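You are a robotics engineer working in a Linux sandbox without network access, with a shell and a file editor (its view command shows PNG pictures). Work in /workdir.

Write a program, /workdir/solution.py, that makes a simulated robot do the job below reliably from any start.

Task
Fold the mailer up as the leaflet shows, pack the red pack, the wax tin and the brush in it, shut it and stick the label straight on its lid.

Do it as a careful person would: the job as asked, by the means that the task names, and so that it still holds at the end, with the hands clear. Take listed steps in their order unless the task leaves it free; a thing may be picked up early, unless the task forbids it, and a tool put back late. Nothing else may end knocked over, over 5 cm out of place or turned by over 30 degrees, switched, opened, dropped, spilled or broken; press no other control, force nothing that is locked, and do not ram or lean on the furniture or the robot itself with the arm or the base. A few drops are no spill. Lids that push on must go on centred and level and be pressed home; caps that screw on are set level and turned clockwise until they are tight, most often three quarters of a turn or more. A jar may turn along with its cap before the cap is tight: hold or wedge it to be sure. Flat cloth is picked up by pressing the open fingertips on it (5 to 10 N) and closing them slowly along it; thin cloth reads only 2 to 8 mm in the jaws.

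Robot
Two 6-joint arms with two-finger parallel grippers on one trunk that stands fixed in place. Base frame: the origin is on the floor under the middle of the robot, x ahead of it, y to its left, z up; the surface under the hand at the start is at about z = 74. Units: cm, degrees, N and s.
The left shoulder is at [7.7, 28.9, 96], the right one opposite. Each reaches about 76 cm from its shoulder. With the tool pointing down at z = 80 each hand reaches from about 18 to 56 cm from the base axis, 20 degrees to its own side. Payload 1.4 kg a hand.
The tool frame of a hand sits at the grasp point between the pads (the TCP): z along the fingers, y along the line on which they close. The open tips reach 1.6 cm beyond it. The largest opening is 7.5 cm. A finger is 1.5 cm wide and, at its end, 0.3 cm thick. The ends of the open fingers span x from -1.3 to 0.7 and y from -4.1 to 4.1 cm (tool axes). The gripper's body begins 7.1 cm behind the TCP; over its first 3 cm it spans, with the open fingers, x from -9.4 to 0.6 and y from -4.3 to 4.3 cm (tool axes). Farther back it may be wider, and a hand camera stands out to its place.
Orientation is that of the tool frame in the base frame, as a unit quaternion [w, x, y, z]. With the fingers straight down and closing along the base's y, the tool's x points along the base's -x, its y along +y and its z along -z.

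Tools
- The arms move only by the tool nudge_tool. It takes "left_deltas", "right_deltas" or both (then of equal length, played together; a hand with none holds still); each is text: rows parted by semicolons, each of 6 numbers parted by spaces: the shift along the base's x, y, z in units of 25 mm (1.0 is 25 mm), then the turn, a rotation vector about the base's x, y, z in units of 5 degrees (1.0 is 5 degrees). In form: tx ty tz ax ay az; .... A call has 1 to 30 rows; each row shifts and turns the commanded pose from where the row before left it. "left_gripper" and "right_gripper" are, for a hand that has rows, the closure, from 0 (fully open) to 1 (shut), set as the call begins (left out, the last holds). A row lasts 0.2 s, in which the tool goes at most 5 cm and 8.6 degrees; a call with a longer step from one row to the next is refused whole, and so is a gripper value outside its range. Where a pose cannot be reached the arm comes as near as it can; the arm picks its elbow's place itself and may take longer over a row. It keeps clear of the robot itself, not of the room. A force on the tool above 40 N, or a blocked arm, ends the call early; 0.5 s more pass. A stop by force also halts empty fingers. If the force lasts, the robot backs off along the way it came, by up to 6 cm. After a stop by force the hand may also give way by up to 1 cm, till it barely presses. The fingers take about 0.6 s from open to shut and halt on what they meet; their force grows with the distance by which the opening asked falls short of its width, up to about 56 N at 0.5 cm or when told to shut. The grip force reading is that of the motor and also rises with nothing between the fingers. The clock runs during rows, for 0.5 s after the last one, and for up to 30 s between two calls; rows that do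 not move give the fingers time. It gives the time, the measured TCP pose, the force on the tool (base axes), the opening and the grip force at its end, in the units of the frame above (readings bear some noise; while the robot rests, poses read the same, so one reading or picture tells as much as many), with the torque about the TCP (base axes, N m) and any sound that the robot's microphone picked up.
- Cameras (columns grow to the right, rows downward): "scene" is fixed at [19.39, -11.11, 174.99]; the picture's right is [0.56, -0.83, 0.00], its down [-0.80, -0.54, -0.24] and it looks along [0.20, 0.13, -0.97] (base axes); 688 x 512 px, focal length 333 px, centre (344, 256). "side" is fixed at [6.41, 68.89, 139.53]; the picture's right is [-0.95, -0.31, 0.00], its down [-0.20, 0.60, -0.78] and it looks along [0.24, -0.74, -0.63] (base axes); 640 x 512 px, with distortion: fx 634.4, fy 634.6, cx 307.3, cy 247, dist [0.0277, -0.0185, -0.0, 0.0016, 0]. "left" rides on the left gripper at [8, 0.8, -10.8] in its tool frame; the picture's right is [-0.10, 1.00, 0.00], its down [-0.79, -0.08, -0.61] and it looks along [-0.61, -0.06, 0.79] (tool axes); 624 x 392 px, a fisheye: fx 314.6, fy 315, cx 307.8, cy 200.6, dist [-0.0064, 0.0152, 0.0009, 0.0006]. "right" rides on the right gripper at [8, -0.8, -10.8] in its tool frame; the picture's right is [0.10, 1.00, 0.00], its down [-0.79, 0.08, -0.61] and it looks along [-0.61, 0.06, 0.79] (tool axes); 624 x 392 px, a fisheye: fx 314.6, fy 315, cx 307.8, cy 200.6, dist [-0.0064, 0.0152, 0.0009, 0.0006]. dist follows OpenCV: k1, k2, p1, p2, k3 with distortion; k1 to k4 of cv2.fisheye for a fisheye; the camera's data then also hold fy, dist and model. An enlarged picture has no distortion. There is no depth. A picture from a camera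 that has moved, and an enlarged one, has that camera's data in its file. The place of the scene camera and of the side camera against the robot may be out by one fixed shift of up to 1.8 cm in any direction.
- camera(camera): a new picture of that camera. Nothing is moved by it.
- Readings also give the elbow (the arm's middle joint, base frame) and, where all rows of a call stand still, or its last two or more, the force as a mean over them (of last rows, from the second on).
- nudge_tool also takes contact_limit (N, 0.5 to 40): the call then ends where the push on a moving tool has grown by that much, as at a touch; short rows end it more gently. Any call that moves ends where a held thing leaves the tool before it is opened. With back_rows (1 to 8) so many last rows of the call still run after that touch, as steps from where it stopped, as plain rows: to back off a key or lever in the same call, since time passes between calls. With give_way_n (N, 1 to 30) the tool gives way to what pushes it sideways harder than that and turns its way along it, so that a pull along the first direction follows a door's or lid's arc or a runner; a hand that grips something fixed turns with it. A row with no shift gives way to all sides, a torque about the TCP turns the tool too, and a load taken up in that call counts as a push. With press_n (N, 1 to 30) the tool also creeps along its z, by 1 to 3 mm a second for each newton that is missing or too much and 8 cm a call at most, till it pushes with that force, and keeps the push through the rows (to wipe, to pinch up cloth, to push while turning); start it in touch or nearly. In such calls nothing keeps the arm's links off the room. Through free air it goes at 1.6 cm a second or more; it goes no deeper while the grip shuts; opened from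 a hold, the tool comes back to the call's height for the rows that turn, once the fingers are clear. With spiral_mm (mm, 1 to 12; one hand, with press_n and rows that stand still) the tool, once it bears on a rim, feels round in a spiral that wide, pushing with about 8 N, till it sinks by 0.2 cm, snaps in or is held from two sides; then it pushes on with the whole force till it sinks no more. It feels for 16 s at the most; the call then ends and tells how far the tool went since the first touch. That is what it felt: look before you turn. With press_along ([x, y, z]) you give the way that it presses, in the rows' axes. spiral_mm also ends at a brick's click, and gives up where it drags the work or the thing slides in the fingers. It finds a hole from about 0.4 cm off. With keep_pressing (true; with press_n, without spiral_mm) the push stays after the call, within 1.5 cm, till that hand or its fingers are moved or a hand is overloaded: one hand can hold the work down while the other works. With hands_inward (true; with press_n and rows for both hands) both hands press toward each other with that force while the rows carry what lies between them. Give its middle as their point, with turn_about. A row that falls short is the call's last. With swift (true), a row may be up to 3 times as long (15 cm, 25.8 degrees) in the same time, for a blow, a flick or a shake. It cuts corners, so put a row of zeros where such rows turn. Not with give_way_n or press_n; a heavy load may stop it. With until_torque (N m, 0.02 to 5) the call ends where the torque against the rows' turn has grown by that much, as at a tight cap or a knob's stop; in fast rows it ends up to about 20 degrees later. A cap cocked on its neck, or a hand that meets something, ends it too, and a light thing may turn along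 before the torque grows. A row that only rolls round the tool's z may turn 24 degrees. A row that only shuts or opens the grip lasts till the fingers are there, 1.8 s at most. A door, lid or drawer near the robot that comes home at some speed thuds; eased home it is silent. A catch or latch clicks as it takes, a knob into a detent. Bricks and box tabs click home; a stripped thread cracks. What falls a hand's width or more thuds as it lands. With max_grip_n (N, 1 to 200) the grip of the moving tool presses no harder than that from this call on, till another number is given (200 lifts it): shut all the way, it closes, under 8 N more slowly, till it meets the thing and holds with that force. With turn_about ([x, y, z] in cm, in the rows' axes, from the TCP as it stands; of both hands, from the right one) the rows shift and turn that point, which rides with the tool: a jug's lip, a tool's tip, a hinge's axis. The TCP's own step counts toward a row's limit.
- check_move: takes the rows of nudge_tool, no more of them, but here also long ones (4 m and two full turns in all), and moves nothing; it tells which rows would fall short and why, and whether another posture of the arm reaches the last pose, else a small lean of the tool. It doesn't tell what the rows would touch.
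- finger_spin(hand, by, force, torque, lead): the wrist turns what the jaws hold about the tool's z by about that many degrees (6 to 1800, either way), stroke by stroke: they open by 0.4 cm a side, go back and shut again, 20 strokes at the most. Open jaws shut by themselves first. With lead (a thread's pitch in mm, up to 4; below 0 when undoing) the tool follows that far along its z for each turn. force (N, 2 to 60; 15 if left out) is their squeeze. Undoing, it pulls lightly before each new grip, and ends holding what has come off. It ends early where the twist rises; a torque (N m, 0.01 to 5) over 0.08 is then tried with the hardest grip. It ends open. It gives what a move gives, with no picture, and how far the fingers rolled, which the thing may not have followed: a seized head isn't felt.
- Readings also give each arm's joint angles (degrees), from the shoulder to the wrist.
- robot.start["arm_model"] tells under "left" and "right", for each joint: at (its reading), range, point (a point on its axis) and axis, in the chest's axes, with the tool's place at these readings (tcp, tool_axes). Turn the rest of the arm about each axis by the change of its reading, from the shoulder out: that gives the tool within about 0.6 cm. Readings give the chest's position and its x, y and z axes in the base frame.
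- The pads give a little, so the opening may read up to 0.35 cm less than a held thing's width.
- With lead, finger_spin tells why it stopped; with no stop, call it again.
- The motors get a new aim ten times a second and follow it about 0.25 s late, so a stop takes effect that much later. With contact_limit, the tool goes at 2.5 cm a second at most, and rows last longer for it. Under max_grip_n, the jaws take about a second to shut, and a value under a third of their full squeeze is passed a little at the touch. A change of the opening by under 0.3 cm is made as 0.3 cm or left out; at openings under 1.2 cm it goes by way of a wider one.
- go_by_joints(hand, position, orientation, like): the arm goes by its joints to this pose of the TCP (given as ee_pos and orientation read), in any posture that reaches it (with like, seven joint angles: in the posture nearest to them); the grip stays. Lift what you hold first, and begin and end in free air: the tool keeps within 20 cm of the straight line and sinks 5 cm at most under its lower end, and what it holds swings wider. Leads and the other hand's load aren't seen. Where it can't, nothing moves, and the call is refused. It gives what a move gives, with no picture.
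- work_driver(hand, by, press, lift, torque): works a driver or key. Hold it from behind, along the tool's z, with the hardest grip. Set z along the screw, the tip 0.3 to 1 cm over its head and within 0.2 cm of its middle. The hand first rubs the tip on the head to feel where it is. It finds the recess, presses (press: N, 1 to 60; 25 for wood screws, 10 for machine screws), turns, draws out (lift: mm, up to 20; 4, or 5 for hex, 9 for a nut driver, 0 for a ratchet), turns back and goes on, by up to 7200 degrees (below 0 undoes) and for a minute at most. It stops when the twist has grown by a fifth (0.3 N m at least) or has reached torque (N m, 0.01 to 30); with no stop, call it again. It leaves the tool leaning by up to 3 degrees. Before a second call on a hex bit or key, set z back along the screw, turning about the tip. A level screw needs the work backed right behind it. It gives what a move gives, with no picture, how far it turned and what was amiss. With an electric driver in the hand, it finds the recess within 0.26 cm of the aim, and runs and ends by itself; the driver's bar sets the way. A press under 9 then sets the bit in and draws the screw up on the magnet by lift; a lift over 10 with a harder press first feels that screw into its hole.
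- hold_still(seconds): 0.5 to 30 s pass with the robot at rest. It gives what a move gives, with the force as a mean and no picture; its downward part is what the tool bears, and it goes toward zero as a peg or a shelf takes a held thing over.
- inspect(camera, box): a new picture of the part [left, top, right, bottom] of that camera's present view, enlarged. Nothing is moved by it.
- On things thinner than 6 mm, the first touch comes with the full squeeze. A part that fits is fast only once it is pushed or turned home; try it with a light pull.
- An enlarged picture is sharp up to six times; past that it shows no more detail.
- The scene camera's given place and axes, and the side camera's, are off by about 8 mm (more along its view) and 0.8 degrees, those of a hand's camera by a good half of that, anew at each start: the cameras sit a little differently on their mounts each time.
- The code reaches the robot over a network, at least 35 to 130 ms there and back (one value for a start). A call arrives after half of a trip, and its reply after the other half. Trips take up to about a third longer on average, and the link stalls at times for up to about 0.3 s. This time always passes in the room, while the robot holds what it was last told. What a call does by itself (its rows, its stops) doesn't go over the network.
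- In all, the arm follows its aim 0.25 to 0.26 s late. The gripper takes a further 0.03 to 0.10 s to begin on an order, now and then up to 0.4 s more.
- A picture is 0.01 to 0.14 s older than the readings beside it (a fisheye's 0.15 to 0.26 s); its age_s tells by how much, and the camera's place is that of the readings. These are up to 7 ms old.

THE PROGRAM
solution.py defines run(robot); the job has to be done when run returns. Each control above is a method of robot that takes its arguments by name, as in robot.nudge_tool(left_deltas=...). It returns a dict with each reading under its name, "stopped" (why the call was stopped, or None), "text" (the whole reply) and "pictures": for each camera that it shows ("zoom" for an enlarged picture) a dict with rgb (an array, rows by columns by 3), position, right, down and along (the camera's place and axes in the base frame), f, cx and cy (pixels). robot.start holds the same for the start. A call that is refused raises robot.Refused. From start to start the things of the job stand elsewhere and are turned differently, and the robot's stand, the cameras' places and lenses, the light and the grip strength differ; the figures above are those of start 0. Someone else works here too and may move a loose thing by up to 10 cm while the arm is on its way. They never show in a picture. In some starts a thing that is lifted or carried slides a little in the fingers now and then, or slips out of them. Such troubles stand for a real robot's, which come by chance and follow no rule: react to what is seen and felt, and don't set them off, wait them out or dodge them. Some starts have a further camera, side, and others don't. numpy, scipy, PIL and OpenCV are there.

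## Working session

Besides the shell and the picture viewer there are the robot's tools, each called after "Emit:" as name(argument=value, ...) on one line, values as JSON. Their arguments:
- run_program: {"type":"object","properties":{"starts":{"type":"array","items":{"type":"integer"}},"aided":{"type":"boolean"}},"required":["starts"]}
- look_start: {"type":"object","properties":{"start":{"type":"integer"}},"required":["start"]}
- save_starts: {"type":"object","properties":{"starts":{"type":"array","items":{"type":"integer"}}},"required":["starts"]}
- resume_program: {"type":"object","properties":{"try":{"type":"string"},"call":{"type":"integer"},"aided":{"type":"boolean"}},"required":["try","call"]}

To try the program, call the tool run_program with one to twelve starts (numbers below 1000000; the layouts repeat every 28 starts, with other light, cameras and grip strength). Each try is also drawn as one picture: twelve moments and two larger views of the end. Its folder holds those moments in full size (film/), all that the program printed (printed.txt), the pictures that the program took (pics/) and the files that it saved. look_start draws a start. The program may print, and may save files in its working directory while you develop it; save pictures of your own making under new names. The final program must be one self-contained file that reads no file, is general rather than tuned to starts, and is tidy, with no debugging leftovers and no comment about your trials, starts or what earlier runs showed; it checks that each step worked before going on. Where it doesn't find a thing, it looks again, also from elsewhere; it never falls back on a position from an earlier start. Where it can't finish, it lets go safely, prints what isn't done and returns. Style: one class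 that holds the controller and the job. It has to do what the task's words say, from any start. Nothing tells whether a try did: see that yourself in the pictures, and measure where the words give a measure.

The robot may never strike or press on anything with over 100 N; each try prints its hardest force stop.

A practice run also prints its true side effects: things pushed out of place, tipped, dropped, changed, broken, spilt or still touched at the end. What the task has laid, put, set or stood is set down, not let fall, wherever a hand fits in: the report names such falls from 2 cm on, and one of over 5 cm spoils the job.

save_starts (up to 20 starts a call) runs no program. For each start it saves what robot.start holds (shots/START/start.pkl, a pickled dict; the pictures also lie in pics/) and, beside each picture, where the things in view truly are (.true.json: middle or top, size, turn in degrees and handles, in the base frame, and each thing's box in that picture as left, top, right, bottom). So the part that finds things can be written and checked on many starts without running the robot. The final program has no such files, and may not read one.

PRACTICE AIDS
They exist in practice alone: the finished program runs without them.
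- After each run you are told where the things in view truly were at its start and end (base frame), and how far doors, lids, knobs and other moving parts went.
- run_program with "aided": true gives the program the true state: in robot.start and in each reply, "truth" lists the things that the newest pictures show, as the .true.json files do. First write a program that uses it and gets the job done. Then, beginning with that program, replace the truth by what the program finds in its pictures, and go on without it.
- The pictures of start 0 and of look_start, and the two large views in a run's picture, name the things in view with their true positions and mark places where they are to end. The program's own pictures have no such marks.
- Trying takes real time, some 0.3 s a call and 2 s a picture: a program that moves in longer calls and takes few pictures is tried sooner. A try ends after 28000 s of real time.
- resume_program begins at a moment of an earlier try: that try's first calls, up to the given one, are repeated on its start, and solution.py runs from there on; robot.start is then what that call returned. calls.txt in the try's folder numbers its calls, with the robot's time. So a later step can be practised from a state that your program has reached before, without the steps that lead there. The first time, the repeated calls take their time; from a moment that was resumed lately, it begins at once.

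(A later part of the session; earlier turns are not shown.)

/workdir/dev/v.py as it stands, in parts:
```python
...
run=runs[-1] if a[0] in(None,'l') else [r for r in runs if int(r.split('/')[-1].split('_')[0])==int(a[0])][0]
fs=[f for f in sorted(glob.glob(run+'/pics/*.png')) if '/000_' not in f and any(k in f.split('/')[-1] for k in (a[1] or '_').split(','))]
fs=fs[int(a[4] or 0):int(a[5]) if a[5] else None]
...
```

View /workdir/runs/141_start203/film.png

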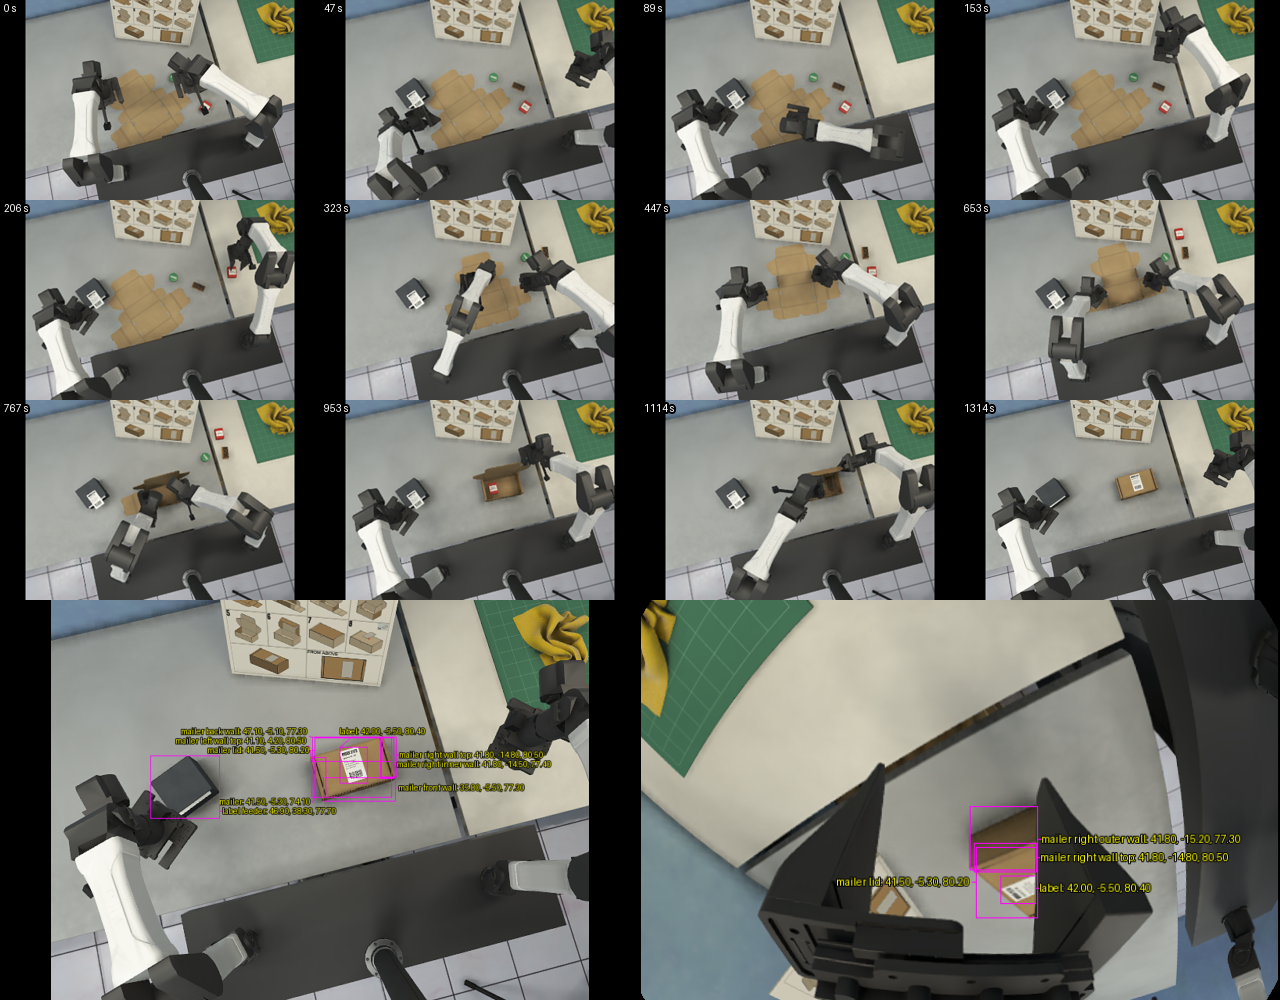

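```bash
cd /workdir; python3 - <<'E'
import cv2,glob,os,re,numpy as np
def tile(p,t):
    a=cv2.imread(p); k=min(320/a.shape[1],260/a.shape[0]); a=cv2.resize(a,None,fx=k,fy=k,interpolation=cv2.INTER_AREA)
    o=np.zeros((260,320,3),np.uint8); o[:a.shape[0],:a.shape[1]]=a; cv2.putText(o,t,(4,20),0,.6,(0,255,255),2); return o
T=[]
for d in sorted(glob.glob('runs/141_start*')):
    P=sorted(glob.glob(d+'/pics/*.png'),key=lambda p:int(os.path.basename(p).split('_')[0]))
    T.append(tile([p for p in P if 'zoom' in p][-1],d[-3:]))
    seq=''.join(os.path.basename(p).split('_')[1][0] for p in P).replace('zlr','.')
    print(d[-3:],seq[46:])
for n in ('617_zoom','618_left','619_right','638_zoom'): T.append(tile('runs/141_start203/pics/%s.png'%n,'203 '+n))
cv2.imwrite('tmp/ends141.png',np.vstack([np.hstack(T[i:i+4]) for i in range(0,16,4)]))
E
cat runs/141_start*/calls.txt | sed -E 's/^[0-9]+ [0-9.]+ s //' | cut -c1-90 | sort | uniq -c | sort -rn | head
```

```text
200 rr.......rr......rr..........rr.rr.rr..........l.l.z.zr
201 lrrrrrr...........rr..........rr.rrr.rr..........l.l.z.zr
202 ........................rr.rr.rr..........ll.z.zr
203 lrrrrrr..........rr...........rr.rr.rr..........ll.z.zr
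204 l..rr..........rr.........................rr.rr.rr..........lr.z.zl
205 lrrrr.............................rr.rr.rr..........lr.z.zl
206 l..............rr..........rr.rr.rrrrrrr..........l.l.z.zr
207 rrrr.rr..........................rr.rr.rr..........ll.z.zr
208 l.........................rr.rr.rr..........ll.z.zr
209 lrr......................rr.rr.rr..........ll.z.zr
210 lllllrrrrrsllrrrr........................rr.............rr.rr.rr..........ll.z.zr
211 lrr........rr......rr............rr.rr.rr..........ll.zz.zr
   6840 nudge_tool
   1643 camera
    586 go_by_joints
    538 inspect
```

View /workdir/tmp/ends141.png

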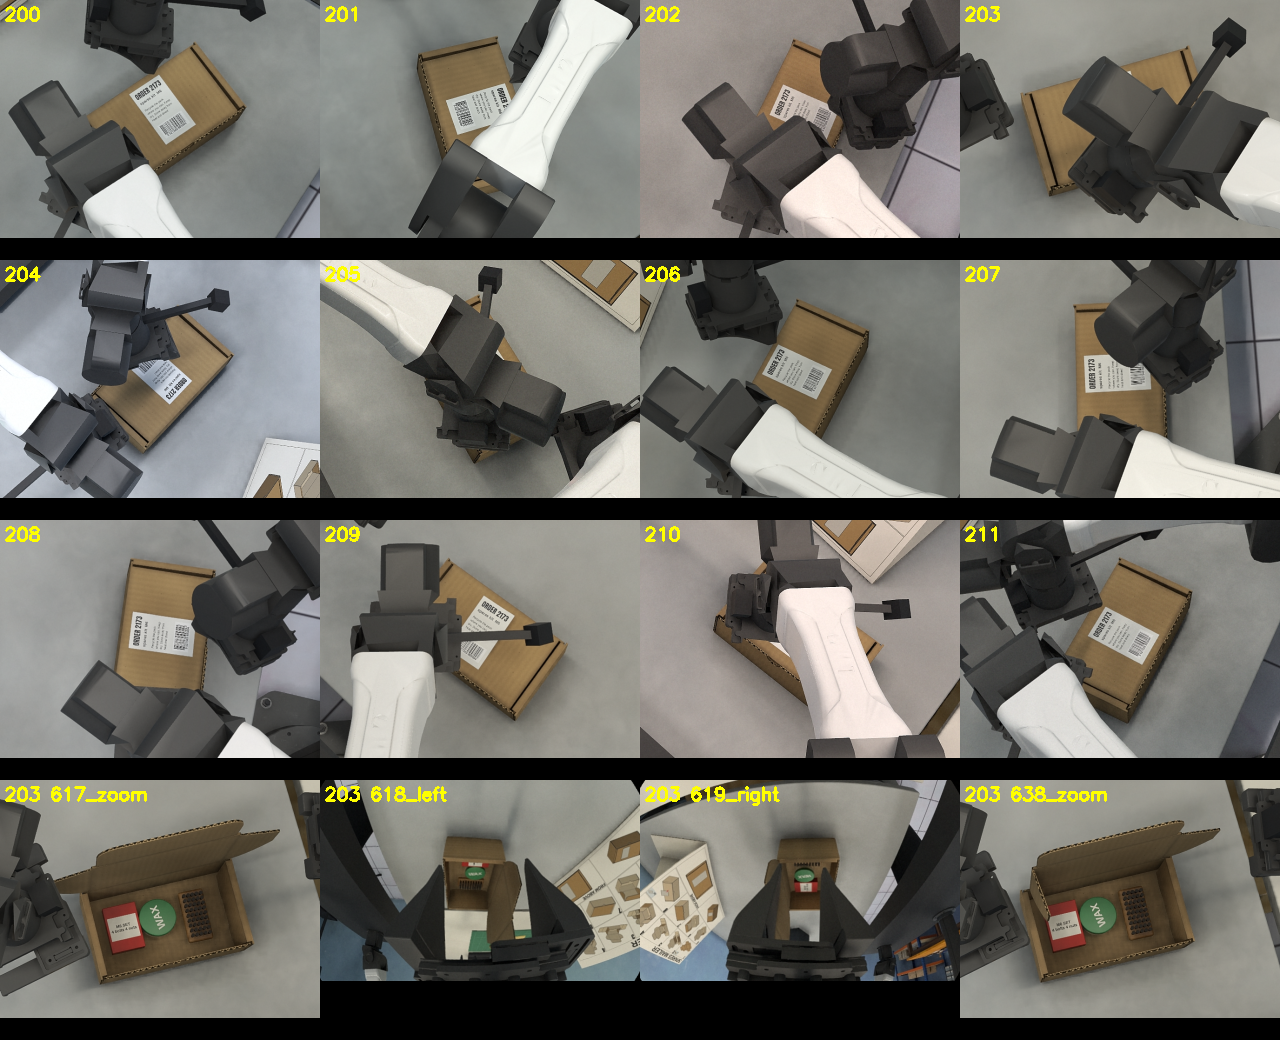

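Emit:
run_program(starts=[212,213,214,215,216,217,218,219,220,221,222,223])

```text
start 212: the program ran to its end; ended at 1361 s after 776 calls; force stops 0; side effects: none; picture: runs/142_start212/film.png
truly, at the start (base frame, cm): mailer middle [37.0, -2.8, 74.1], turned -85.0 degrees; red pack middle [53.8, -33.6, 74.8], turned -20.0 degrees; mailer inside top [37.4, -2.7, 74.3], turned -85.0 degrees; wax tin middle [41.9, -31.0, 74.8], turned -118.0 degrees; brush middle [43.6, -39.8, 74.9], turned 23.0 degrees; label middle [43.7, 33.6, 81.5], turned -69.0 degrees; mailer left front ear middle [27.3, 8.4, 74.1], turned to -0.0 degrees (shut 90.0, open 0.0); mailer front wall middle [28.2, -3.6, 74.1], turned to 0.0 degrees (shut 90.0, open 0.0); mailer left outer wall middle [35.8, 10.2, 74.1], turned to -0.0 degrees (shut 90.0, open 0.0); mailer left wall top middle [35.5, 13.6, 74.1], turned to 0.0 degrees (shut 90.0, open 0.0); mailer left inner wall middle [35.2, 17.1, 74.1], turned to 0.0 degrees (shut 90.0, open 0.0); mailer left back ear middle [44.5, 9.9, 74.1], turned to 0.0 degrees (shut 90.0, open 0.0); mailer back wall middle [45.8, -2.0, 74.1], turned to -0.0 degrees (shut 90.0, open 0.0); mailer right front ear middle [29.4, -15.5, 74.1], turned to -0.0 degrees (shut 90.0, open 0.0); mailer right outer wall middle [38.1, -15.7, 74.1], turned to -0.0 degrees (shut 90.0, open 0.0); mailer left lid wing middle [53.4, 9.7, 74.1], turned to 0.0 degrees (shut 90.0, open 0.0)
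truly, at the end (base frame, cm): mailer middle [41.2, -3.3, 74.1], turned -88.0 degrees; red pack middle [41.6, 1.9, 75.1], turned -87.0 degrees; mailer inside top [41.6, -3.3, 74.3], turned -88.0 degrees; wax tin middle [41.9, -2.9, 75.1], turned -97.0 degrees; brush middle [41.0, -8.2, 75.2], turned 92.0 degrees; label middle [41.6, -3.1, 80.4], turned -87.0 degrees; label feeder middle [47.5, 35.0, 77.7], turned -69.0 degrees; mailer right wall top middle [41.6, -12.8, 80.5], turned to 87.4 degrees (shut 90.0, open 0.0); mailer right front ear middle [38.4, -12.9, 77.2], turned to 89.5 degrees (shut 90.0, open 0.0); mailer right outer wall middle [41.6, -13.1, 77.3], turned to 89.6 degrees (shut 90.0, open 0.0); mailer right inner wall middle [41.5, -12.4, 77.4], turned to 91.9 degrees (shut 90.0, open 0.0); mailer right lid wing middle [41.6, -11.5, 78.0], turned to 103.2 degrees (shut 90.0, open 0.0); mailer right back ear middle [44.6, -12.7, 77.1], turned to 89.5 degrees (shut 90.0, open 0.0); mailer left wall top middle [40.9, 6.2, 80.5], turned to 80.5 degrees (shut 90.0, open 0.0); mailer left front ear middle [37.7, 6.1, 77.2], turned to 89.5 degrees (shut 90.0, open 0.0); mailer left outer wall middle [40.9, 6.5, 77.3], turned to 89.6 degrees (shut 90.0, open 0.0)
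truly, parts that move: mailer left front ear turns from 90 (shut) to 0 (open) degrees: -0 at the start, -34.3 to 172 on the way, 89.5 at the end; mailer front wall turns from 90 (shut) to 0 (open) degrees: 0 at the start, 0 to 148.6 on the way, 89.2 at the end; mailer left outer wall turns from 90 (shut) to 0 (open) degrees: -0 at the start, -0 to 90.4 on the way, 89.6 at the end; mailer left wall top turns from 90 (shut) to 0 (open) degrees: 0 at the start, 0 to 99.5 on the way, 80.5 at the end; mailer left inner wall turns from 90 (shut) to 0 (open) degrees: 0 at the start, 0 to 108.9 on the way, 98.8 at the end; mailer left back ear turns from 90 (shut) to 0 (open) degrees: 0 at the start, 0 to 171.1 on the way, 89.5 at the end; mailer back wall turns from 90 (shut) to 0 (open) degrees: -0 at the start, -0.1 to 91.2 on the way, 91.2 at the end; mailer right front ear turns from 90 (shut) to 0 (open) degrees: -0 at the start, -34.3 to 172 on the way, 89.5 at the end

start 213: the program ran to its end; ended at 1471 s after 850 calls; force stops 0; side effects: none; picture: runs/142_start213/film.png
truly, at the start (base frame, cm): mailer middle [32.8, 17.3, 74.1], turned -73.0 degrees; red pack middle [42.9, -16.6, 74.8], turned 66.0 degrees; mailer inside top [33.2, 17.4, 74.3], turned -73.0 degrees; wax tin middle [50.8, -2.6, 74.8], turned -151.0 degrees; brush middle [51.4, -17.9, 74.9], turned 176.0 degrees; label middle [46.1, 45.8, 81.5], turned -92.0 degrees; mailer left outer wall middle [29.1, 29.7, 74.1], turned to -0.0 degrees (shut 90.0, open 0.0); mailer left wall top middle [28.1, 33.1, 74.1], turned to 0.0 degrees (shut 90.0, open 0.0); mailer left back ear middle [37.6, 31.3, 74.1], turned to 0.0 degrees (shut 90.0, open 0.0); mailer left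 front ear middle [21.1, 26.3, 74.1], turned to -0.0 degrees (shut 90.0, open 0.0); mailer back wall middle [41.3, 19.9, 74.1], turned to -0.0 degrees (shut 90.0, open 0.0); mailer left inner wall middle [27.1, 36.4, 74.1], turned to 0.0 degrees (shut 90.0, open 0.0); mailer front wall middle [24.4, 14.8, 74.1], turned to 0.0 degrees (shut 90.0, open 0.0); mailer left lid wing middle [46.4, 32.9, 74.1], turned to 0.0 degrees (shut 90.0, open 0.0); mailer lid middle [49.5, 22.4, 74.1], turned to -0.0 degrees (shut 90.0, open 0.0); mailer right outer wall middle [36.6, 4.9, 74.1], turned to -0.0 degrees (shut 90.0, open 0.0)
truly, at the end (base frame, cm): mailer middle [42.1, -6.7, 74.1], turned -89.0 degrees; red pack middle [42.4, -1.4, 75.1], turned 91.0 degrees; mailer inside top [42.5, -6.7, 74.3], turned -89.0 degrees; wax tin middle [42.1, -6.2, 75.1], turned 178.0 degrees; brush middle [42.3, -10.5, 75.2], turned 91.0 degrees; label middle [42.7, -6.2, 80.4], turned -88.0 degrees; label feeder middle [50.1, 45.7, 77.7], turned -92.0 degrees; mailer right wall top middle [42.3, -16.2, 80.5], turned to 82.5 degrees (shut 90.0, open 0.0); mailer right front ear middle [39.1, -16.2, 77.2], turned to 89.5 degrees (shut 90.0, open 0.0); mailer right outer wall middle [42.3, -16.5, 77.3], turned to 89.6 degrees (shut 90.0, open 0.0); mailer right inner wall middle [42.3, -15.8, 77.4], turned to 96.8 degrees (shut 90.0, open 0.0); mailer right lid wing middle [42.4, -14.8, 78.0], turned to 103.3 degrees (shut 90.0, open 0.0); mailer right back ear middle [45.4, -16.1, 77.1], turned to 89.5 degrees (shut 90.0, open 0.0); mailer lid middle [42.1, -6.7, 80.2], turned to 91.2 degrees (shut 90.0, open 0.0); mailer front wall middle [36.4, -6.8, 77.3], turned to 89.2 degrees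 (shut 90.0, open 0.0); mailer tuck flap middle [36.7, -6.8, 77.2], turned to 88.3 degrees (shut 90.0, open 0.0)
truly, parts that move: mailer left outer wall turns from 90 (shut) to 0 (open) degrees: -0 at the start, -0 to 90.5 on the way, 89.6 at the end; mailer left wall top turns from 90 (shut) to 0 (open) degrees: 0 at the start, 0 to 99.5 on the way, 81.1 at the end; mailer left back ear turns from 90 (shut) to 0 (open) degrees: 0 at the start, 0 to 170.2 on the way, 89.5 at the end; mailer left front ear turns from 90 (shut) to 0 (open) degrees: -0 at the start, -53 to 172 on the way, 89.5 at the end; mailer back wall turns from 90 (shut) to 0 (open) degrees: -0 at the start, -0 to 91.2 on the way, 91.2 at the end; mailer left inner wall turns from 90 (shut) to 0 (open) degrees: 0 at the start, 0 to 99.5 on the way, 98.1 at the end; mailer front wall turns from 90 (shut) to 0 (open) degrees: 0 at the start, 0 to 153.5 on the way, 89.2 at the end; mailer left lid wing turns from 90 (shut) to 0 (open) degrees: 0 at the start, 0 to 172 on the way, 97.8 at the end

start 214: the program ran to its end; ended at 1640 s after 979 calls; force stops 0; side effects: none; picture: runs/142_start214/film.png
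truly, at the start (base frame, cm): mailer middle [22.3, -2.9, 74.1], turned -100.0 degrees; red pack middle [41.8, -22.2, 74.8], turned 131.0 degrees; mailer inside top [22.7, -2.9, 74.3], turned -100.0 degrees; wax tin middle [30.6, -28.8, 74.8], turned 38.0 degrees; brush middle [40.4, -34.5, 74.9], turned -9.0 degrees; label middle [39.9, 27.7, 81.5], turned -55.0 degrees; mailer left outer wall middle [24.6, 9.9, 74.1], turned to -0.0 degrees (shut 90.0, open 0.0); mailer left back ear middle [32.9, 7.4, 74.1], turned to 0.0 degrees (shut 90.0, open 0.0); mailer back wall middle [31.0, -4.4, 74.1], turned to -0.0 degrees (shut 90.0, open 0.0); mailer left wall top middle [25.2, 13.4, 74.1], turned to 0.0 degrees (shut 90.0, open 0.0); mailer left front ear middle [15.9, 10.5, 74.1], turned to -0.0 degrees (shut 90.0, open 0.0); mailer left inner wall middle [25.8, 16.7, 74.1], turned to 0.0 degrees (shut 90.0, open 0.0); mailer front wall middle [13.6, -1.3, 74.1], turned to 0.0 degrees (shut 90.0, open 0.0); mailer left lid wing middle [41.4, 4.9, 74.1], turned to 0.0 degrees (shut 90.0, open 0.0); mailer lid middle [39.5, -5.9, 74.1], turned to -0.0 degrees (shut 90.0, open 0.0); mailer right back ear middle [28.7, -16.2, 74.1], turned to 0.0 degrees (shut 90.0, open 0.0)
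truly, at the end (base frame, cm): mailer middle [42.2, -6.5, 74.1], turned -91.0 degrees; red pack middle [42.3, -1.2, 75.1], turned 90.0 degrees; mailer inside top [42.6, -6.5, 74.3], turned -91.0 degrees; wax tin middle [42.6, -5.9, 75.1], turned -67.0 degrees; brush middle [41.5, -11.3, 75.2], turned -91.0 degrees; label middle [42.4, -6.3, 80.4], turned -91.0 degrees; label feeder middle [43.2, 30.1, 77.7], turned -55.0 degrees; mailer right wall top middle [42.0, -16.0, 80.5], turned to 83.5 degrees (shut 90.0, open 0.0); mailer right outer wall middle [42.0, -16.3, 77.3], turned to 89.6 degrees (shut 90.0, open 0.0); mailer right inner wall middle [42.0, -15.6, 77.4], turned to 95.8 degrees (shut 90.0, open 0.0); mailer right lid wing middle [42.1, -14.6, 78.0], turned to 103.2 degrees (shut 90.0, open 0.0); mailer right back ear middle [45.1, -16.0, 77.1], turned to 89.5 degrees (shut 90.0, open 0.0); mailer lid middle [42.2, -6.5, 80.2], turned to 91.2 degrees (shut 90.0, open 0.0); mailer front wall middle [36.5, -6.4, 77.3], turned to 89.2 degrees (shut 90.0, open 0.0); mailer tuck flap middle [36.8, -6.4, 77.2], turned to 88.4 degrees (shut 90.0, open 0.0); mailer left wall top middle [42.3, 3.1, 80.5], turned to 80.4 degrees (shut 90.0, open 0.0)
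truly, parts that move: mailer left outer wall turns from 90 (shut) to 0 (open) degrees: -0 at the start, -0.2 to 90.4 on the way, 89.6 at the end; mailer left back ear turns from 90 (shut) to 0 (open) degrees: 0 at the start, -0.1 to 170.4 on the way, 89.5 at the end; mailer back wall turns from 90 (shut) to 0 (open) degrees: -0 at the start, -0 to 91.2 on the way, 91.2 at the end; mailer left wall top turns from 90 (shut) to 0 (open) degrees: 0 at the start, -0.2 to 98.6 on the way, 80.4 at the end; mailer left front ear turns from 90 (shut) to 0 (open) degrees: -0 at the start, -25.2 to 172 on the way, 89.5 at the end; mailer left inner wall turns from 90 (shut) to 0 (open) degrees: 0 at the start, -0.1 to 110.8 on the way, 98.8 at the end; mailer front wall turns from 90 (shut) to 0 (open) degrees: 0 at the start, 0 to 145.6 on the way, 89.2 at the end; mailer left lid wing turns from 90 (shut) to 0 (open) degrees: 0 at the start, 0 to 172 on the way, 97.8 at the end

start 215: the program ran to its end; ended at 357 s after 195 calls; force stops 0; side effects: none; picture: runs/142_start215/film.png
truly, at the start (base frame, cm): mailer middle [30.0, 9.5, 74.1], turned -110.0 degrees; red pack middle [18.6, -20.8, 74.8], turned -38.0 degrees; mailer inside top [30.4, 9.4, 74.3], turned -110.0 degrees; wax tin middle [48.4, -14.6, 74.8], turned -97.0 degrees; brush middle [33.6, -24.1, 74.9], turned -30.0 degrees; label middle [26.1, 44.2, 81.5], turned -85.0 degrees; mailer right back ear middle [34.1, -4.7, 74.1], turned to 0.0 degrees (shut 90.0, open 0.0); mailer left outer wall middle [34.5, 21.8, 74.1], turned to -0.0 degrees (shut 90.0, open 0.0); mailer left back ear middle [42.3, 17.8, 74.1], turned to 0.0 degrees (shut 90.0, open 0.0); mailer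 left wall top middle [35.7, 25.0, 74.1], turned to 0.0 degrees (shut 90.0, open 0.0); mailer right wall top middle [24.4, -6.0, 74.1], turned to 0.0 degrees (shut 90.0, open 0.0); mailer right outer wall middle [25.6, -2.7, 74.1], turned to -0.0 degrees (shut 90.0, open 0.0); mailer right inner wall middle [23.2, -9.2, 74.1], turned to 0.0 degrees (shut 90.0, open 0.0); mailer right lid wing middle [42.7, -6.8, 74.1], turned to 0.0 degrees (shut 90.0, open 0.0); mailer left inner wall middle [36.9, 28.2, 74.1], turned to 0.0 degrees (shut 90.0, open 0.0); mailer left front ear middle [26.0, 23.8, 74.1], turned to -0.0 degrees (shut 90.0, open 0.0)
truly, at the end (base frame, cm): mailer middle [30.0, 9.5, 74.1], turned -110.0 degrees; red pack middle [18.6, -20.8, 74.8], turned -38.0 degrees; mailer inside top [30.4, 9.4, 74.3], turned -110.0 degrees; wax tin middle [48.4, -14.6, 74.8], turned -97.0 degrees; brush middle [33.6, -24.1, 74.9], turned -30.0 degrees; label middle [26.1, 44.2, 81.5], turned -85.0 degrees; label feeder middle [30.1, 44.6, 77.7], turned -85.0 degrees; mailer left inner wall middle [36.9, 28.2, 74.1], turned to 0.0 degrees (shut 90.0, open 0.0); mailer left wall top middle [35.7, 25.0, 74.1], turned to 0.0 degrees (shut 90.0, open 0.0); mailer left front ear middle [26.0, 23.8, 74.1], turned to -0.0 degrees (shut 90.0, open 0.0); mailer left outer wall middle [34.5, 21.8, 74.1], turned to -0.0 degrees (shut 90.0, open 0.0); mailer left back ear middle [42.3, 17.8, 74.1], turned to 0.0 degrees (shut 90.0, open 0.0); mailer front wall middle [21.8, 12.5, 74.1], turned to 0.0 degrees (shut 90.0, open 0.0); mailer left lid wing middle [50.2, 13.9, 74.1], turned to 0.0 degrees (shut 90.0, open 0.0); mailer right inner wall middle [23.2, -9.2, 74.1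], turned to 0.0 degrees (shut 90.0, open 0.0); mailer back wall middle [38.3, 6.5, 74.1], turned to -0.0 degrees (shut 90.0, open 0.0)
truly, parts that move: mailer right back ear turns from 90 (shut) to 0 (open) degrees: 0 at the start, 0 to 0 on the way, 0 at the end; mailer left outer wall turns from 90 (shut) to 0 (open) degrees: -0 at the start, -0 to -0 on the way, -0 at the end; mailer left back ear turns from 90 (shut) to 0 (open) degrees: 0 at the start, 0 to 0 on the way, 0 at the end; mailer left wall top turns from 90 (shut) to 0 (open) degrees: 0 at the start, 0 to 0 on the way, 0 at the end; mailer right wall top turns from 90 (shut) to 0 (open) degrees: 0 at the start, 0 to 0 on the way, 0 at the end; mailer right outer wall turns from 90 (shut) to 0 (open) degrees: -0 at the start, -0 to -0 on the way, -0 at the end; mailer right inner wall turns from 90 (shut) to 0 (open) degrees: 0 at the start, 0 to 0 on the way, 0 at the end; mailer right lid wing turns from 90 (shut) to 0 (open) degrees: 0 at the start, 0 to 0 on the way, 0 at the end
Stopped: the right camera did not see the mailer well enough. Not done: measuring the blank, finding the things, folding the mailer, packing it, shutting it, labelling it.

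start 216: the program ran to its end; ended at 1585 s after 899 calls; force stops 0; side effects: none; picture: runs/142_start216/film.png
truly, at the start (base frame, cm): mailer middle [37.8, 13.5, 74.1], turned -96.0 degrees; red pack middle [40.6, -23.8, 74.8], turned 87.0 degrees; mailer inside top [38.2, 13.4, 74.3], turned -96.0 degrees; wax tin middle [25.3, -16.5, 74.8], turned 71.0 degrees; brush middle [52.8, -10.7, 74.9], turned 165.0 degrees; label middle [47.7, 43.6, 81.5], turned -81.0 degrees; mailer right inner wall middle [35.6, -6.3, 74.1], turned to 0.0 degrees (shut 90.0, open 0.0); mailer front wall middle [29.0, 14.4, 74.1], turned to 0.0 degrees (shut 90.0, open 0.0); mailer left front ear middle [30.4, 26.3, 74.1], turned to -0.0 degrees (shut 90.0, open 0.0); mailer right wall top middle [36.0, -2.9, 74.1], turned to 0.0 degrees (shut 90.0, open 0.0); mailer left outer wall middle [39.1, 26.4, 74.1], turned to -0.0 degrees (shut 90.0, open 0.0); mailer right outer wall middle [36.4, 0.5, 74.1], turned to -0.0 degrees (shut 90.0, open 0.0); mailer left wall top middle [39.5, 29.9, 74.1], turned to 0.0 degrees (shut 90.0, open 0.0); mailer right front ear middle [27.9, 2.5, 74.1], turned to -0.0 degrees (shut 90.0, open 0.0); mailer back wall middle [46.5, 12.5, 74.1], turned to -0.0 degrees (shut 90.0, open 0.0); mailer left back ear middle [47.6, 24.5, 74.1], turned to 0.0 degrees (shut 90.0, open 0.0)
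truly, at the end (base frame, cm): mailer middle [40.4, -4.4, 74.1], turned -86.0 degrees; red pack middle [40.1, 0.8, 75.1], turned 91.0 degrees; wax tin middle [40.1, -4.0, 75.1], turned 6.0 degrees; brush middle [40.8, -9.2, 75.2], turned 93.0 degrees; label middle [40.5, -4.7, 80.4], turned -87.0 degrees; label feeder middle [51.7, 44.3, 77.7], turned -81.0 degrees; mailer right wall top middle [41.1, -13.9, 80.5], turned to 81.5 degrees (shut 90.0, open 0.0); mailer right front ear middle [38.0, -14.1, 77.2], turned to 89.5 degrees (shut 90.0, open 0.0); mailer right outer wall middle [41.2, -14.2, 77.3], turned to 89.6 degrees (shut 90.0, open 0.0); mailer right inner wall middle [41.1, -13.5, 77.5], turned to 97.8 degrees (shut 90.0, open 0.0); mailer right lid wing middle [41.1, -12.5, 78.0], turned to 103.3 degrees (shut 90.0, open 0.0); mailer right back ear middle [44.2, -13.6, 77.1], turned to 89.5 degrees (shut 90.0, open 0.0); mailer lid middle [40.5, -4.4, 80.2], turned to 91.2 degrees (shut 90.0, open 0.0); mailer left wall top middle [39.7, 5.1, 80.5], turned to 80.0 degrees (shut 90.0, open 0.0); mailer front wall middle [34.8, -4.8, 77.3], turned to 89.2 degrees (shut 90.0, open 0.0); mailer tuck flap middle [35.1, -4.8, 77.2], turned to 88.4 degrees (shut 90.0, open 0.0)
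truly, parts that move: mailer right inner wall turns from 90 (shut) to 0 (open) degrees: 0 at the start, 0 to 108.8 on the way, 97.8 at the end; mailer front wall turns from 90 (shut) to 0 (open) degrees: 0 at the start, 0 to 146.7 on the way, 89.2 at the end; mailer left front ear turns from 90 (shut) to 0 (open) degrees: -0 at the start, -27.9 to 172 on the way, 89.5 at the end; mailer right wall top turns from 90 (shut) to 0 (open) degrees: 0 at the start, -0.1 to 99.4 on the way, 81.5 at the end; mailer left outer wall turns from 90 (shut) to 0 (open) degrees: -0 at the start, -0 to 90.4 on the way, 89.6 at the end; mailer right outer wall turns from 90 (shut) to 0 (open) degrees: -0 at the start, -0.1 to 90.4 on the way, 89.6 at the end; mailer left wall top turns from 90 (shut) to 0 (open) degrees: 0 at the start, 0 to 99.1 on the way, 80 at the end; mailer right front ear turns from 90 (shut) to 0 (open) degrees: -0 at the start, -27.9 to 172 on the way, 89.5 at the end

start 217: the program ran to its end; ended at 2232 s after 1197 calls; force stops 0; side effects: none; picture: runs/142_start217/film.png
truly, at the start (base frame, cm): mailer middle [37.6, 8.9, 74.1], turned -116.0 degrees; red pack middle [53.5, -22.2, 74.8], turned 12.0 degrees; mailer inside top [38.0, 8.7, 74.3], turned -116.0 degrees; wax tin middle [36.9, -20.5, 74.8], turned -5.0 degrees; brush middle [25.3, -22.8, 74.9], turned 103.0 degrees; label middle [49.2, 37.7, 81.5], turned -97.0 degrees; mailer left front ear middle [35.2, 23.5, 74.1], turned to -0.0 degrees (shut 90.0, open 0.0); mailer front wall middle [29.8, 12.8, 74.1], turned to 0.0 degrees (shut 90.0, open 0.0); mailer left outer wall middle [43.4, 20.5, 74.1], turned to -0.0 degrees (shut 90.0, open 0.0); mailer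 left wall top middle [45.0, 23.6, 74.1], turned to 0.0 degrees (shut 90.0, open 0.0); mailer left inner wall middle [46.5, 26.7, 74.1], turned to 0.0 degrees (shut 90.0, open 0.0); mailer right inner wall middle [28.8, -9.0, 74.1], turned to 0.0 degrees (shut 90.0, open 0.0); mailer left back ear middle [50.7, 15.8, 74.1], turned to 0.0 degrees (shut 90.0, open 0.0); mailer right wall top middle [30.3, -5.9, 74.1], turned to 0.0 degrees (shut 90.0, open 0.0); mailer back wall middle [45.5, 5.0, 74.1], turned to -0.0 degrees (shut 90.0, open 0.0); mailer right outer wall middle [31.8, -2.8, 74.1], turned to -0.0 degrees (shut 90.0, open 0.0)
truly, at the end (base frame, cm): mailer middle [40.9, -5.6, 74.1], turned -88.0 degrees; red pack middle [40.5, -0.5, 75.1], turned -88.0 degrees; mailer inside top [41.3, -5.6, 74.3], turned -88.0 degrees; wax tin middle [41.1, -5.4, 75.1], turned -73.0 degrees; brush middle [40.9, -10.6, 75.2], turned 93.0 degrees; label middle [41.5, -5.3, 80.4], turned -87.0 degrees; label feeder middle [53.2, 37.2, 77.7], turned -97.0 degrees; mailer right wall top middle [41.3, -15.2, 80.5], turned to 80.4 degrees (shut 90.0, open 0.0); mailer right front ear middle [38.1, -15.3, 77.2], turned to 89.5 degrees (shut 90.0, open 0.0); mailer right outer wall middle [41.3, -15.5, 77.3], turned to 89.6 degrees (shut 90.0, open 0.0); mailer right inner wall middle [41.2, -14.8, 77.5], turned to 98.9 degrees (shut 90.0, open 0.0); mailer right lid wing middle [41.3, -13.8, 78.0], turned to 103.2 degrees (shut 90.0, open 0.0); mailer right back ear middle [44.3, -15.0, 77.1], turned to 89.5 degrees (shut 90.0, open 0.0); mailer lid middle [41.0, -5.6, 80.2], turned to 91.2 degrees (shut 90.0, open 0.0); mailer front wall middle [35.2, -5.8, 77.3], turned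 to 89.2 degrees (shut 90.0, open 0.0); mailer tuck flap middle [35.5, -5.8, 77.2], turned to 88.4 degrees (shut 90.0, open 0.0)
truly, parts that move: mailer left front ear turns from 90 (shut) to 0 (open) degrees: -0 at the start, -45.2 to 172 on the way, 89.5 at the end; mailer front wall turns from 90 (shut) to 0 (open) degrees: 0 at the start, 0 to 151.2 on the way, 89.2 at the end; mailer left outer wall turns from 90 (shut) to 0 (open) degrees: -0 at the start, -0.1 to 90.5 on the way, 89.6 at the end; mailer left wall top turns from 90 (shut) to 0 (open) degrees: 0 at the start, 0 to 99.1 on the way, 83.1 at the end; mailer left inner wall turns from 90 (shut) to 0 (open) degrees: 0 at the start, 0 to 110.1 on the way, 96.2 at the end; mailer right inner wall turns from 90 (shut) to 0 (open) degrees: 0 at the start, -0.8 to 110.6 on the way, 98.9 at the end; mailer left back ear turns from 90 (shut) to 0 (open) degrees: 0 at the start, 0 to 172 on the way, 89.5 at the end; mailer right wall top turns from 90 (shut) to 0 (open) degrees: 0 at the start, -0.2 to 98.3 on the way, 80.4 at the end

start 218: the program ran to its end; ended at 1327 s after 774 calls; force stops 0; side effects: none; picture: runs/142_start218/film.png
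truly, at the start (base frame, cm): mailer middle [31.2, 8.6, 74.1], turned -83.0 degrees; red pack middle [46.2, -12.9, 74.8], turned 59.0 degrees; mailer inside top [31.6, 8.6, 74.3], turned -83.0 degrees; wax tin middle [41.7, -23.3, 74.8], turned -41.0 degrees; brush middle [66.6, -11.0, 74.9], turned 88.0 degrees; label middle [38.3, 40.2, 81.5], turned -92.0 degrees; mailer left outer wall middle [29.6, 21.5, 74.1], turned to -0.0 degrees (shut 90.0, open 0.0); mailer left wall top middle [29.2, 24.9, 74.1], turned to 0.0 degrees (shut 90.0, open 0.0); mailer left front ear middle [21.1, 19.4, 74.1], turned to -0.0 degrees (shut 90.0, open 0.0); mailer left back ear middle [38.3, 21.5, 74.1], turned to 0.0 degrees (shut 90.0, open 0.0); mailer front wall middle [22.5, 7.5, 74.1], turned to -0.0 degrees (shut 90.0, open 0.0); mailer left inner wall middle [28.7, 28.3, 74.1], turned to 0.0 degrees (shut 90.0, open 0.0); mailer back wall middle [39.9, 9.6, 74.1], turned to -0.0 degrees (shut 90.0, open 0.0); mailer left lid wing middle [47.2, 21.6, 74.1], turned to 0.0 degrees (shut 90.0, open 0.0); mailer lid middle [48.5, 10.7, 74.1], turned to -0.0 degrees (shut 90.0, open 0.0); mailer right outer wall middle [32.8, -4.3, 74.1], turned to -0.0 degrees (shut 90.0, open 0.0)
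truly, at the end (base frame, cm): mailer middle [40.9, -4.8, 74.1], turned -90.0 degrees; red pack middle [41.0, 0.7, 75.1], turned 93.0 degrees; mailer inside top [41.3, -4.8, 74.3], turned -90.0 degrees; wax tin middle [41.5, -4.0, 75.1], turned -52.0 degrees; brush middle [41.2, -9.6, 75.2], turned 89.0 degrees; label middle [41.4, -4.7, 80.4], turned -90.0 degrees; label feeder middle [42.3, 40.1, 77.7], turned -92.0 degrees; mailer right wall top middle [40.9, -14.3, 80.5], turned to 81.7 degrees (shut 90.0, open 0.0); mailer right front ear middle [37.7, -14.3, 77.2], turned to 89.5 degrees (shut 90.0, open 0.0); mailer right outer wall middle [40.9, -14.7, 77.3], turned to 89.6 degrees (shut 90.0, open 0.0); mailer right inner wall middle [40.9, -13.9, 77.5], turned to 97.6 degrees (shut 90.0, open 0.0); mailer right lid wing middle [41.0, -13.0, 78.0], turned to 103.2 degrees (shut 90.0, open 0.0); mailer right back ear middle [44.0, -14.3, 77.1], turned to 89.5 degrees (shut 90.0, open 0.0); mailer left wall top middle [40.9, 4.7, 80.5], turned to 85.7 degrees (shut 90.0, open 0.0); mailer lid middle [40.9, -4.8, 80.2], turned to 91.2 degrees (shut 90.0, open 0.0); mailer left front ear middle [37.7, 4.7, 77.2], turned to 89.5 degrees (shut 90.0, open 0.0)
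truly, parts that move: mailer left outer wall turns from 90 (shut) to 0 (open) degrees: -0 at the start, -0 to 90.5 on the way, 89.6 at the end; mailer left wall top turns from 90 (shut) to 0 (open) degrees: 0 at the start, 0 to 99.7 on the way, 85.7 at the end; mailer left front ear turns from 90 (shut) to 0 (open) degrees: -0 at the start, -47.7 to 172 on the way, 89.5 at the end; mailer left back ear turns from 90 (shut) to 0 (open) degrees: 0 at the start, 0 to 170.9 on the way, 89.5 at the end; mailer front wall turns from 90 (shut) to 0 (open) degrees: -0 at the start, -0 to 152 on the way, 89.2 at the end; mailer left inner wall turns from 90 (shut) to 0 (open) degrees: 0 at the start, 0 to 102.4 on the way, 93.6 at the end; mailer back wall turns from 90 (shut) to 0 (open) degrees: -0 at the start, -0 to 91.2 on the way, 91.2 at the end; mailer left lid wing turns from 90 (shut) to 0 (open) degrees: 0 at the start, 0 to 172 on the way, 97.5 at the end

start 219: the program ran to its end; ended at 1570 s after 846 calls; force stops 0; side effects: none; picture: runs/142_start219/film.png
truly, at the start (base frame, cm): mailer middle [29.3, 5.1, 74.1], turned -56.0 degrees; red pack middle [31.7, -28.9, 74.8], turned -30.0 degrees; mailer inside top [29.7, 5.3, 74.3], turned -56.0 degrees; wax tin middle [52.5, -10.0, 74.8], turned 54.0 degrees; brush middle [52.7, -21.7, 74.9], turned 120.0 degrees; label middle [29.0, 35.7, 81.5], turned -79.0 degrees; mailer back wall middle [36.6, 10.1, 74.1], turned to -0.0 degrees (shut 90.0, open 0.0); mailer left back ear middle [29.7, 19.9, 74.1], turned to 0.0 degrees (shut 90.0, open 0.0); mailer right inner wall middle [40.6, -11.3, 74.1], turned to 0.0 degrees (shut 90.0, open 0.0); mailer left outer wall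 middle [22.0, 15.8, 74.1], turned to -0.0 degrees (shut 90.0, open 0.0); mailer lid middle [43.7, 15.0, 74.1], turned to -0.0 degrees (shut 90.0, open 0.0); mailer right wall top middle [38.7, -8.5, 74.1], turned to 0.0 degrees (shut 90.0, open 0.0); mailer front wall middle [22.1, 0.2, 74.1], turned to 0.0 degrees (shut 90.0, open 0.0); mailer right front ear middle [29.0, -9.7, 74.1], turned to -0.0 degrees (shut 90.0, open 0.0); mailer right back ear middle [43.3, 0.1, 74.1], turned to 0.0 degrees (shut 90.0, open 0.0); mailer left wall top middle [20.0, 18.7, 74.1], turned to 0.0 degrees (shut 90.0, open 0.0)
truly, at the end (base frame, cm): mailer middle [42.5, -6.7, 74.1], turned -91.0 degrees; red pack middle [42.6, -1.5, 75.1], turned -87.0 degrees; mailer inside top [42.9, -6.7, 74.3], turned -91.0 degrees; wax tin middle [42.7, -6.4, 75.1], turned 10.0 degrees; brush middle [42.2, -11.7, 75.2], turned 89.0 degrees; label middle [42.4, -6.6, 80.4], turned -92.0 degrees; label feeder middle [33.0, 36.5, 77.7], turned -79.0 degrees; mailer right wall top middle [42.3, -16.2, 80.5], turned to 84.6 degrees (shut 90.0, open 0.0); mailer right front ear middle [39.1, -16.2, 77.2], turned to 89.5 degrees (shut 90.0, open 0.0); mailer right outer wall middle [42.3, -16.6, 77.3], turned to 89.6 degrees (shut 90.0, open 0.0); mailer right inner wall middle [42.3, -15.9, 77.4], turned to 94.7 degrees (shut 90.0, open 0.0); mailer right lid wing middle [42.4, -14.9, 78.0], turned to 103.2 degrees (shut 90.0, open 0.0); mailer right back ear middle [45.3, -16.3, 77.1], turned to 89.5 degrees (shut 90.0, open 0.0); mailer lid middle [42.5, -6.7, 80.2], turned to 91.4 degrees (shut 90.0, open 0.0); mailer front wall middle [36.8, -6.6, 77.3], turned to 89.3 degrees (shut 90.0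, open 0.0); mailer tuck flap middle [37.1, -6.6, 77.2], turned to 88.2 degrees (shut 90.0, open 0.0)
truly, parts that move: mailer back wall turns from 90 (shut) to 0 (open) degrees: -0 at the start, -0.1 to 91.2 on the way, 91 at the end; mailer left back ear turns from 90 (shut) to 0 (open) degrees: 0 at the start, 0 to 171.2 on the way, 89.5 at the end; mailer right inner wall turns from 90 (shut) to 0 (open) degrees: 0 at the start, 0 to 97.1 on the way, 94.7 at the end; mailer left outer wall turns from 90 (shut) to 0 (open) degrees: -0 at the start, -0 to 90.5 on the way, 89.6 at the end; mailer lid turns from 90 (shut) to 0 (open) degrees: -0 at the start, -1.5 to 91.5 on the way, 91.4 at the end; mailer right wall top turns from 90 (shut) to 0 (open) degrees: 0 at the start, 0 to 99.2 on the way, 84.6 at the end; mailer front wall turns from 90 (shut) to 0 (open) degrees: 0 at the start, 0 to 147.1 on the way, 89.3 at the end; mailer right front ear turns from 90 (shut) to 0 (open) degrees: -0 at the start, -27.9 to 172 on the way, 89.5 at the end

start 220: the program ran to its end; ended at 1579 s after 867 calls; force stops 0; side effects: none; picture: runs/142_start220/film.png
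truly, at the start (base frame, cm): mailer middle [29.9, 1.1, 74.1], turned -86.0 degrees; red pack middle [40.4, -26.3, 74.8], turned 82.0 degrees; mailer inside top [30.3, 1.1, 74.3], turned -86.0 degrees; wax tin middle [48.4, -21.0, 74.8], turned -97.0 degrees; brush middle [62.2, -14.6, 74.9], turned 41.0 degrees; label middle [48.5, 38.0, 81.5], turned -58.0 degrees; mailer left outer wall middle [29.0, 14.0, 74.1], turned to -0.0 degrees (shut 90.0, open 0.0); mailer left wall top middle [28.8, 17.5, 74.1], turned to 0.0 degrees (shut 90.0, open 0.0); mailer right inner wall middle [31.3, -18.8, 74.1], turned to 0.0 degrees (shut 90.0, open 0.0); mailer left back ear middle [37.7, 13.6, 74.1], turned to 0.0 degrees (shut 90.0, open 0.0); mailer left inner wall middle [28.5, 20.9, 74.1], turned to 0.0 degrees (shut 90.0, open 0.0); mailer right wall top middle [31.1, -15.4, 74.1], turned to 0.0 degrees (shut 90.0, open 0.0); mailer left front ear middle [20.5, 12.4, 74.1], turned to -0.0 degrees (shut 90.0, open 0.0); mailer right outer wall middle [30.8, -11.9, 74.1], turned to -0.0 degrees (shut 90.0, open 0.0); mailer right back ear middle [39.4, -10.3, 74.1], turned to 0.0 degrees (shut 90.0, open 0.0); mailer back wall middle [38.7, 1.7, 74.1], turned to -0.0 degrees (shut 90.0, open 0.0)
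truly, at the end (base frame, cm): mailer middle [41.6, -4.2, 74.1], turned -85.0 degrees; red pack middle [40.8, 0.5, 75.1], turned 88.0 degrees; mailer inside top [42.0, -4.1, 74.3], turned -85.0 degrees; wax tin middle [41.5, -5.1, 75.1], turned -113.0 degrees; brush middle [43.4, -0.4, 76.9], turned 41.0 degrees; label middle [48.5, 38.0, 81.5], turned -58.0 degrees; label feeder middle [52.0, 40.2, 77.7], turned -58.0 degrees; mailer right lid wing middle [48.3, -14.7, 86.0], turned to 0.1 degrees (shut 90.0, open 0.0); mailer right wall top middle [42.3, -13.7, 80.5], turned to 84.6 degrees (shut 90.0, open 0.0); mailer right front ear middle [39.2, -13.9, 77.2], turned to 89.5 degrees (shut 90.0, open 0.0); mailer right outer wall middle [42.4, -14.0, 77.3], turned to 89.6 degrees (shut 90.0, open 0.0); mailer right inner wall middle [42.3, -13.3, 77.4], turned to 94.7 degrees (shut 90.0, open 0.0); mailer right back ear middle [45.5, -13.4, 77.2], turned to 89.5 degrees (shut 90.0, open 0.0); mailer left lid wing middle [46.6, 7.3, 86.0], turned to 0.1 degrees (shut 90.0, open 0.0); mailer left wall top middle [40.8, 5.3, 80.5], turned to 80.3 degrees (shut 90.0, open 0.0); mailer tuck flap middle [47.7, -3.7, 94.2], turned to -0.3 degrees (shut 90.0, open 0.0)
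truly, parts that move: mailer left outer wall turns from 90 (shut) to 0 (open) degrees: -0 at the start, -0 to 90.5 on the way, 89.6 at the end; mailer left wall top turns from 90 (shut) to 0 (open) degrees: 0 at the start, 0 to 99.6 on the way, 80.3 at the end; mailer right inner wall turns from 90 (shut) to 0 (open) degrees: 0 at the start, 0 to 106.8 on the way, 94.7 at the end; mailer left back ear turns from 90 (shut) to 0 (open) degrees: 0 at the start, 0 to 169.7 on the way, 89.5 at the end; mailer left inner wall turns from 90 (shut) to 0 (open) degrees: 0 at the start, 0 to 100.2 on the way, 99 at the end; mailer right wall top turns from 90 (shut) to 0 (open) degrees: 0 at the start, 0 to 99.4 on the way, 84.6 at the end; mailer left front ear turns from 90 (shut) to 0 (open) degrees: -0 at the start, -26 to 172 on the way, 89.5 at the end; mailer right outer wall turns from 90 (shut) to 0 (open) degrees: -0 at the start, -0 to 90.5 on the way, 89.6 at the end
Stopped: the brush could not be moved. Not done: packing it, shutting it, labelling it.

start 221: the program ran to its end; ended at 1589 s after 946 calls; force stops 0; side effects: none; picture: runs/142_start221/film.png
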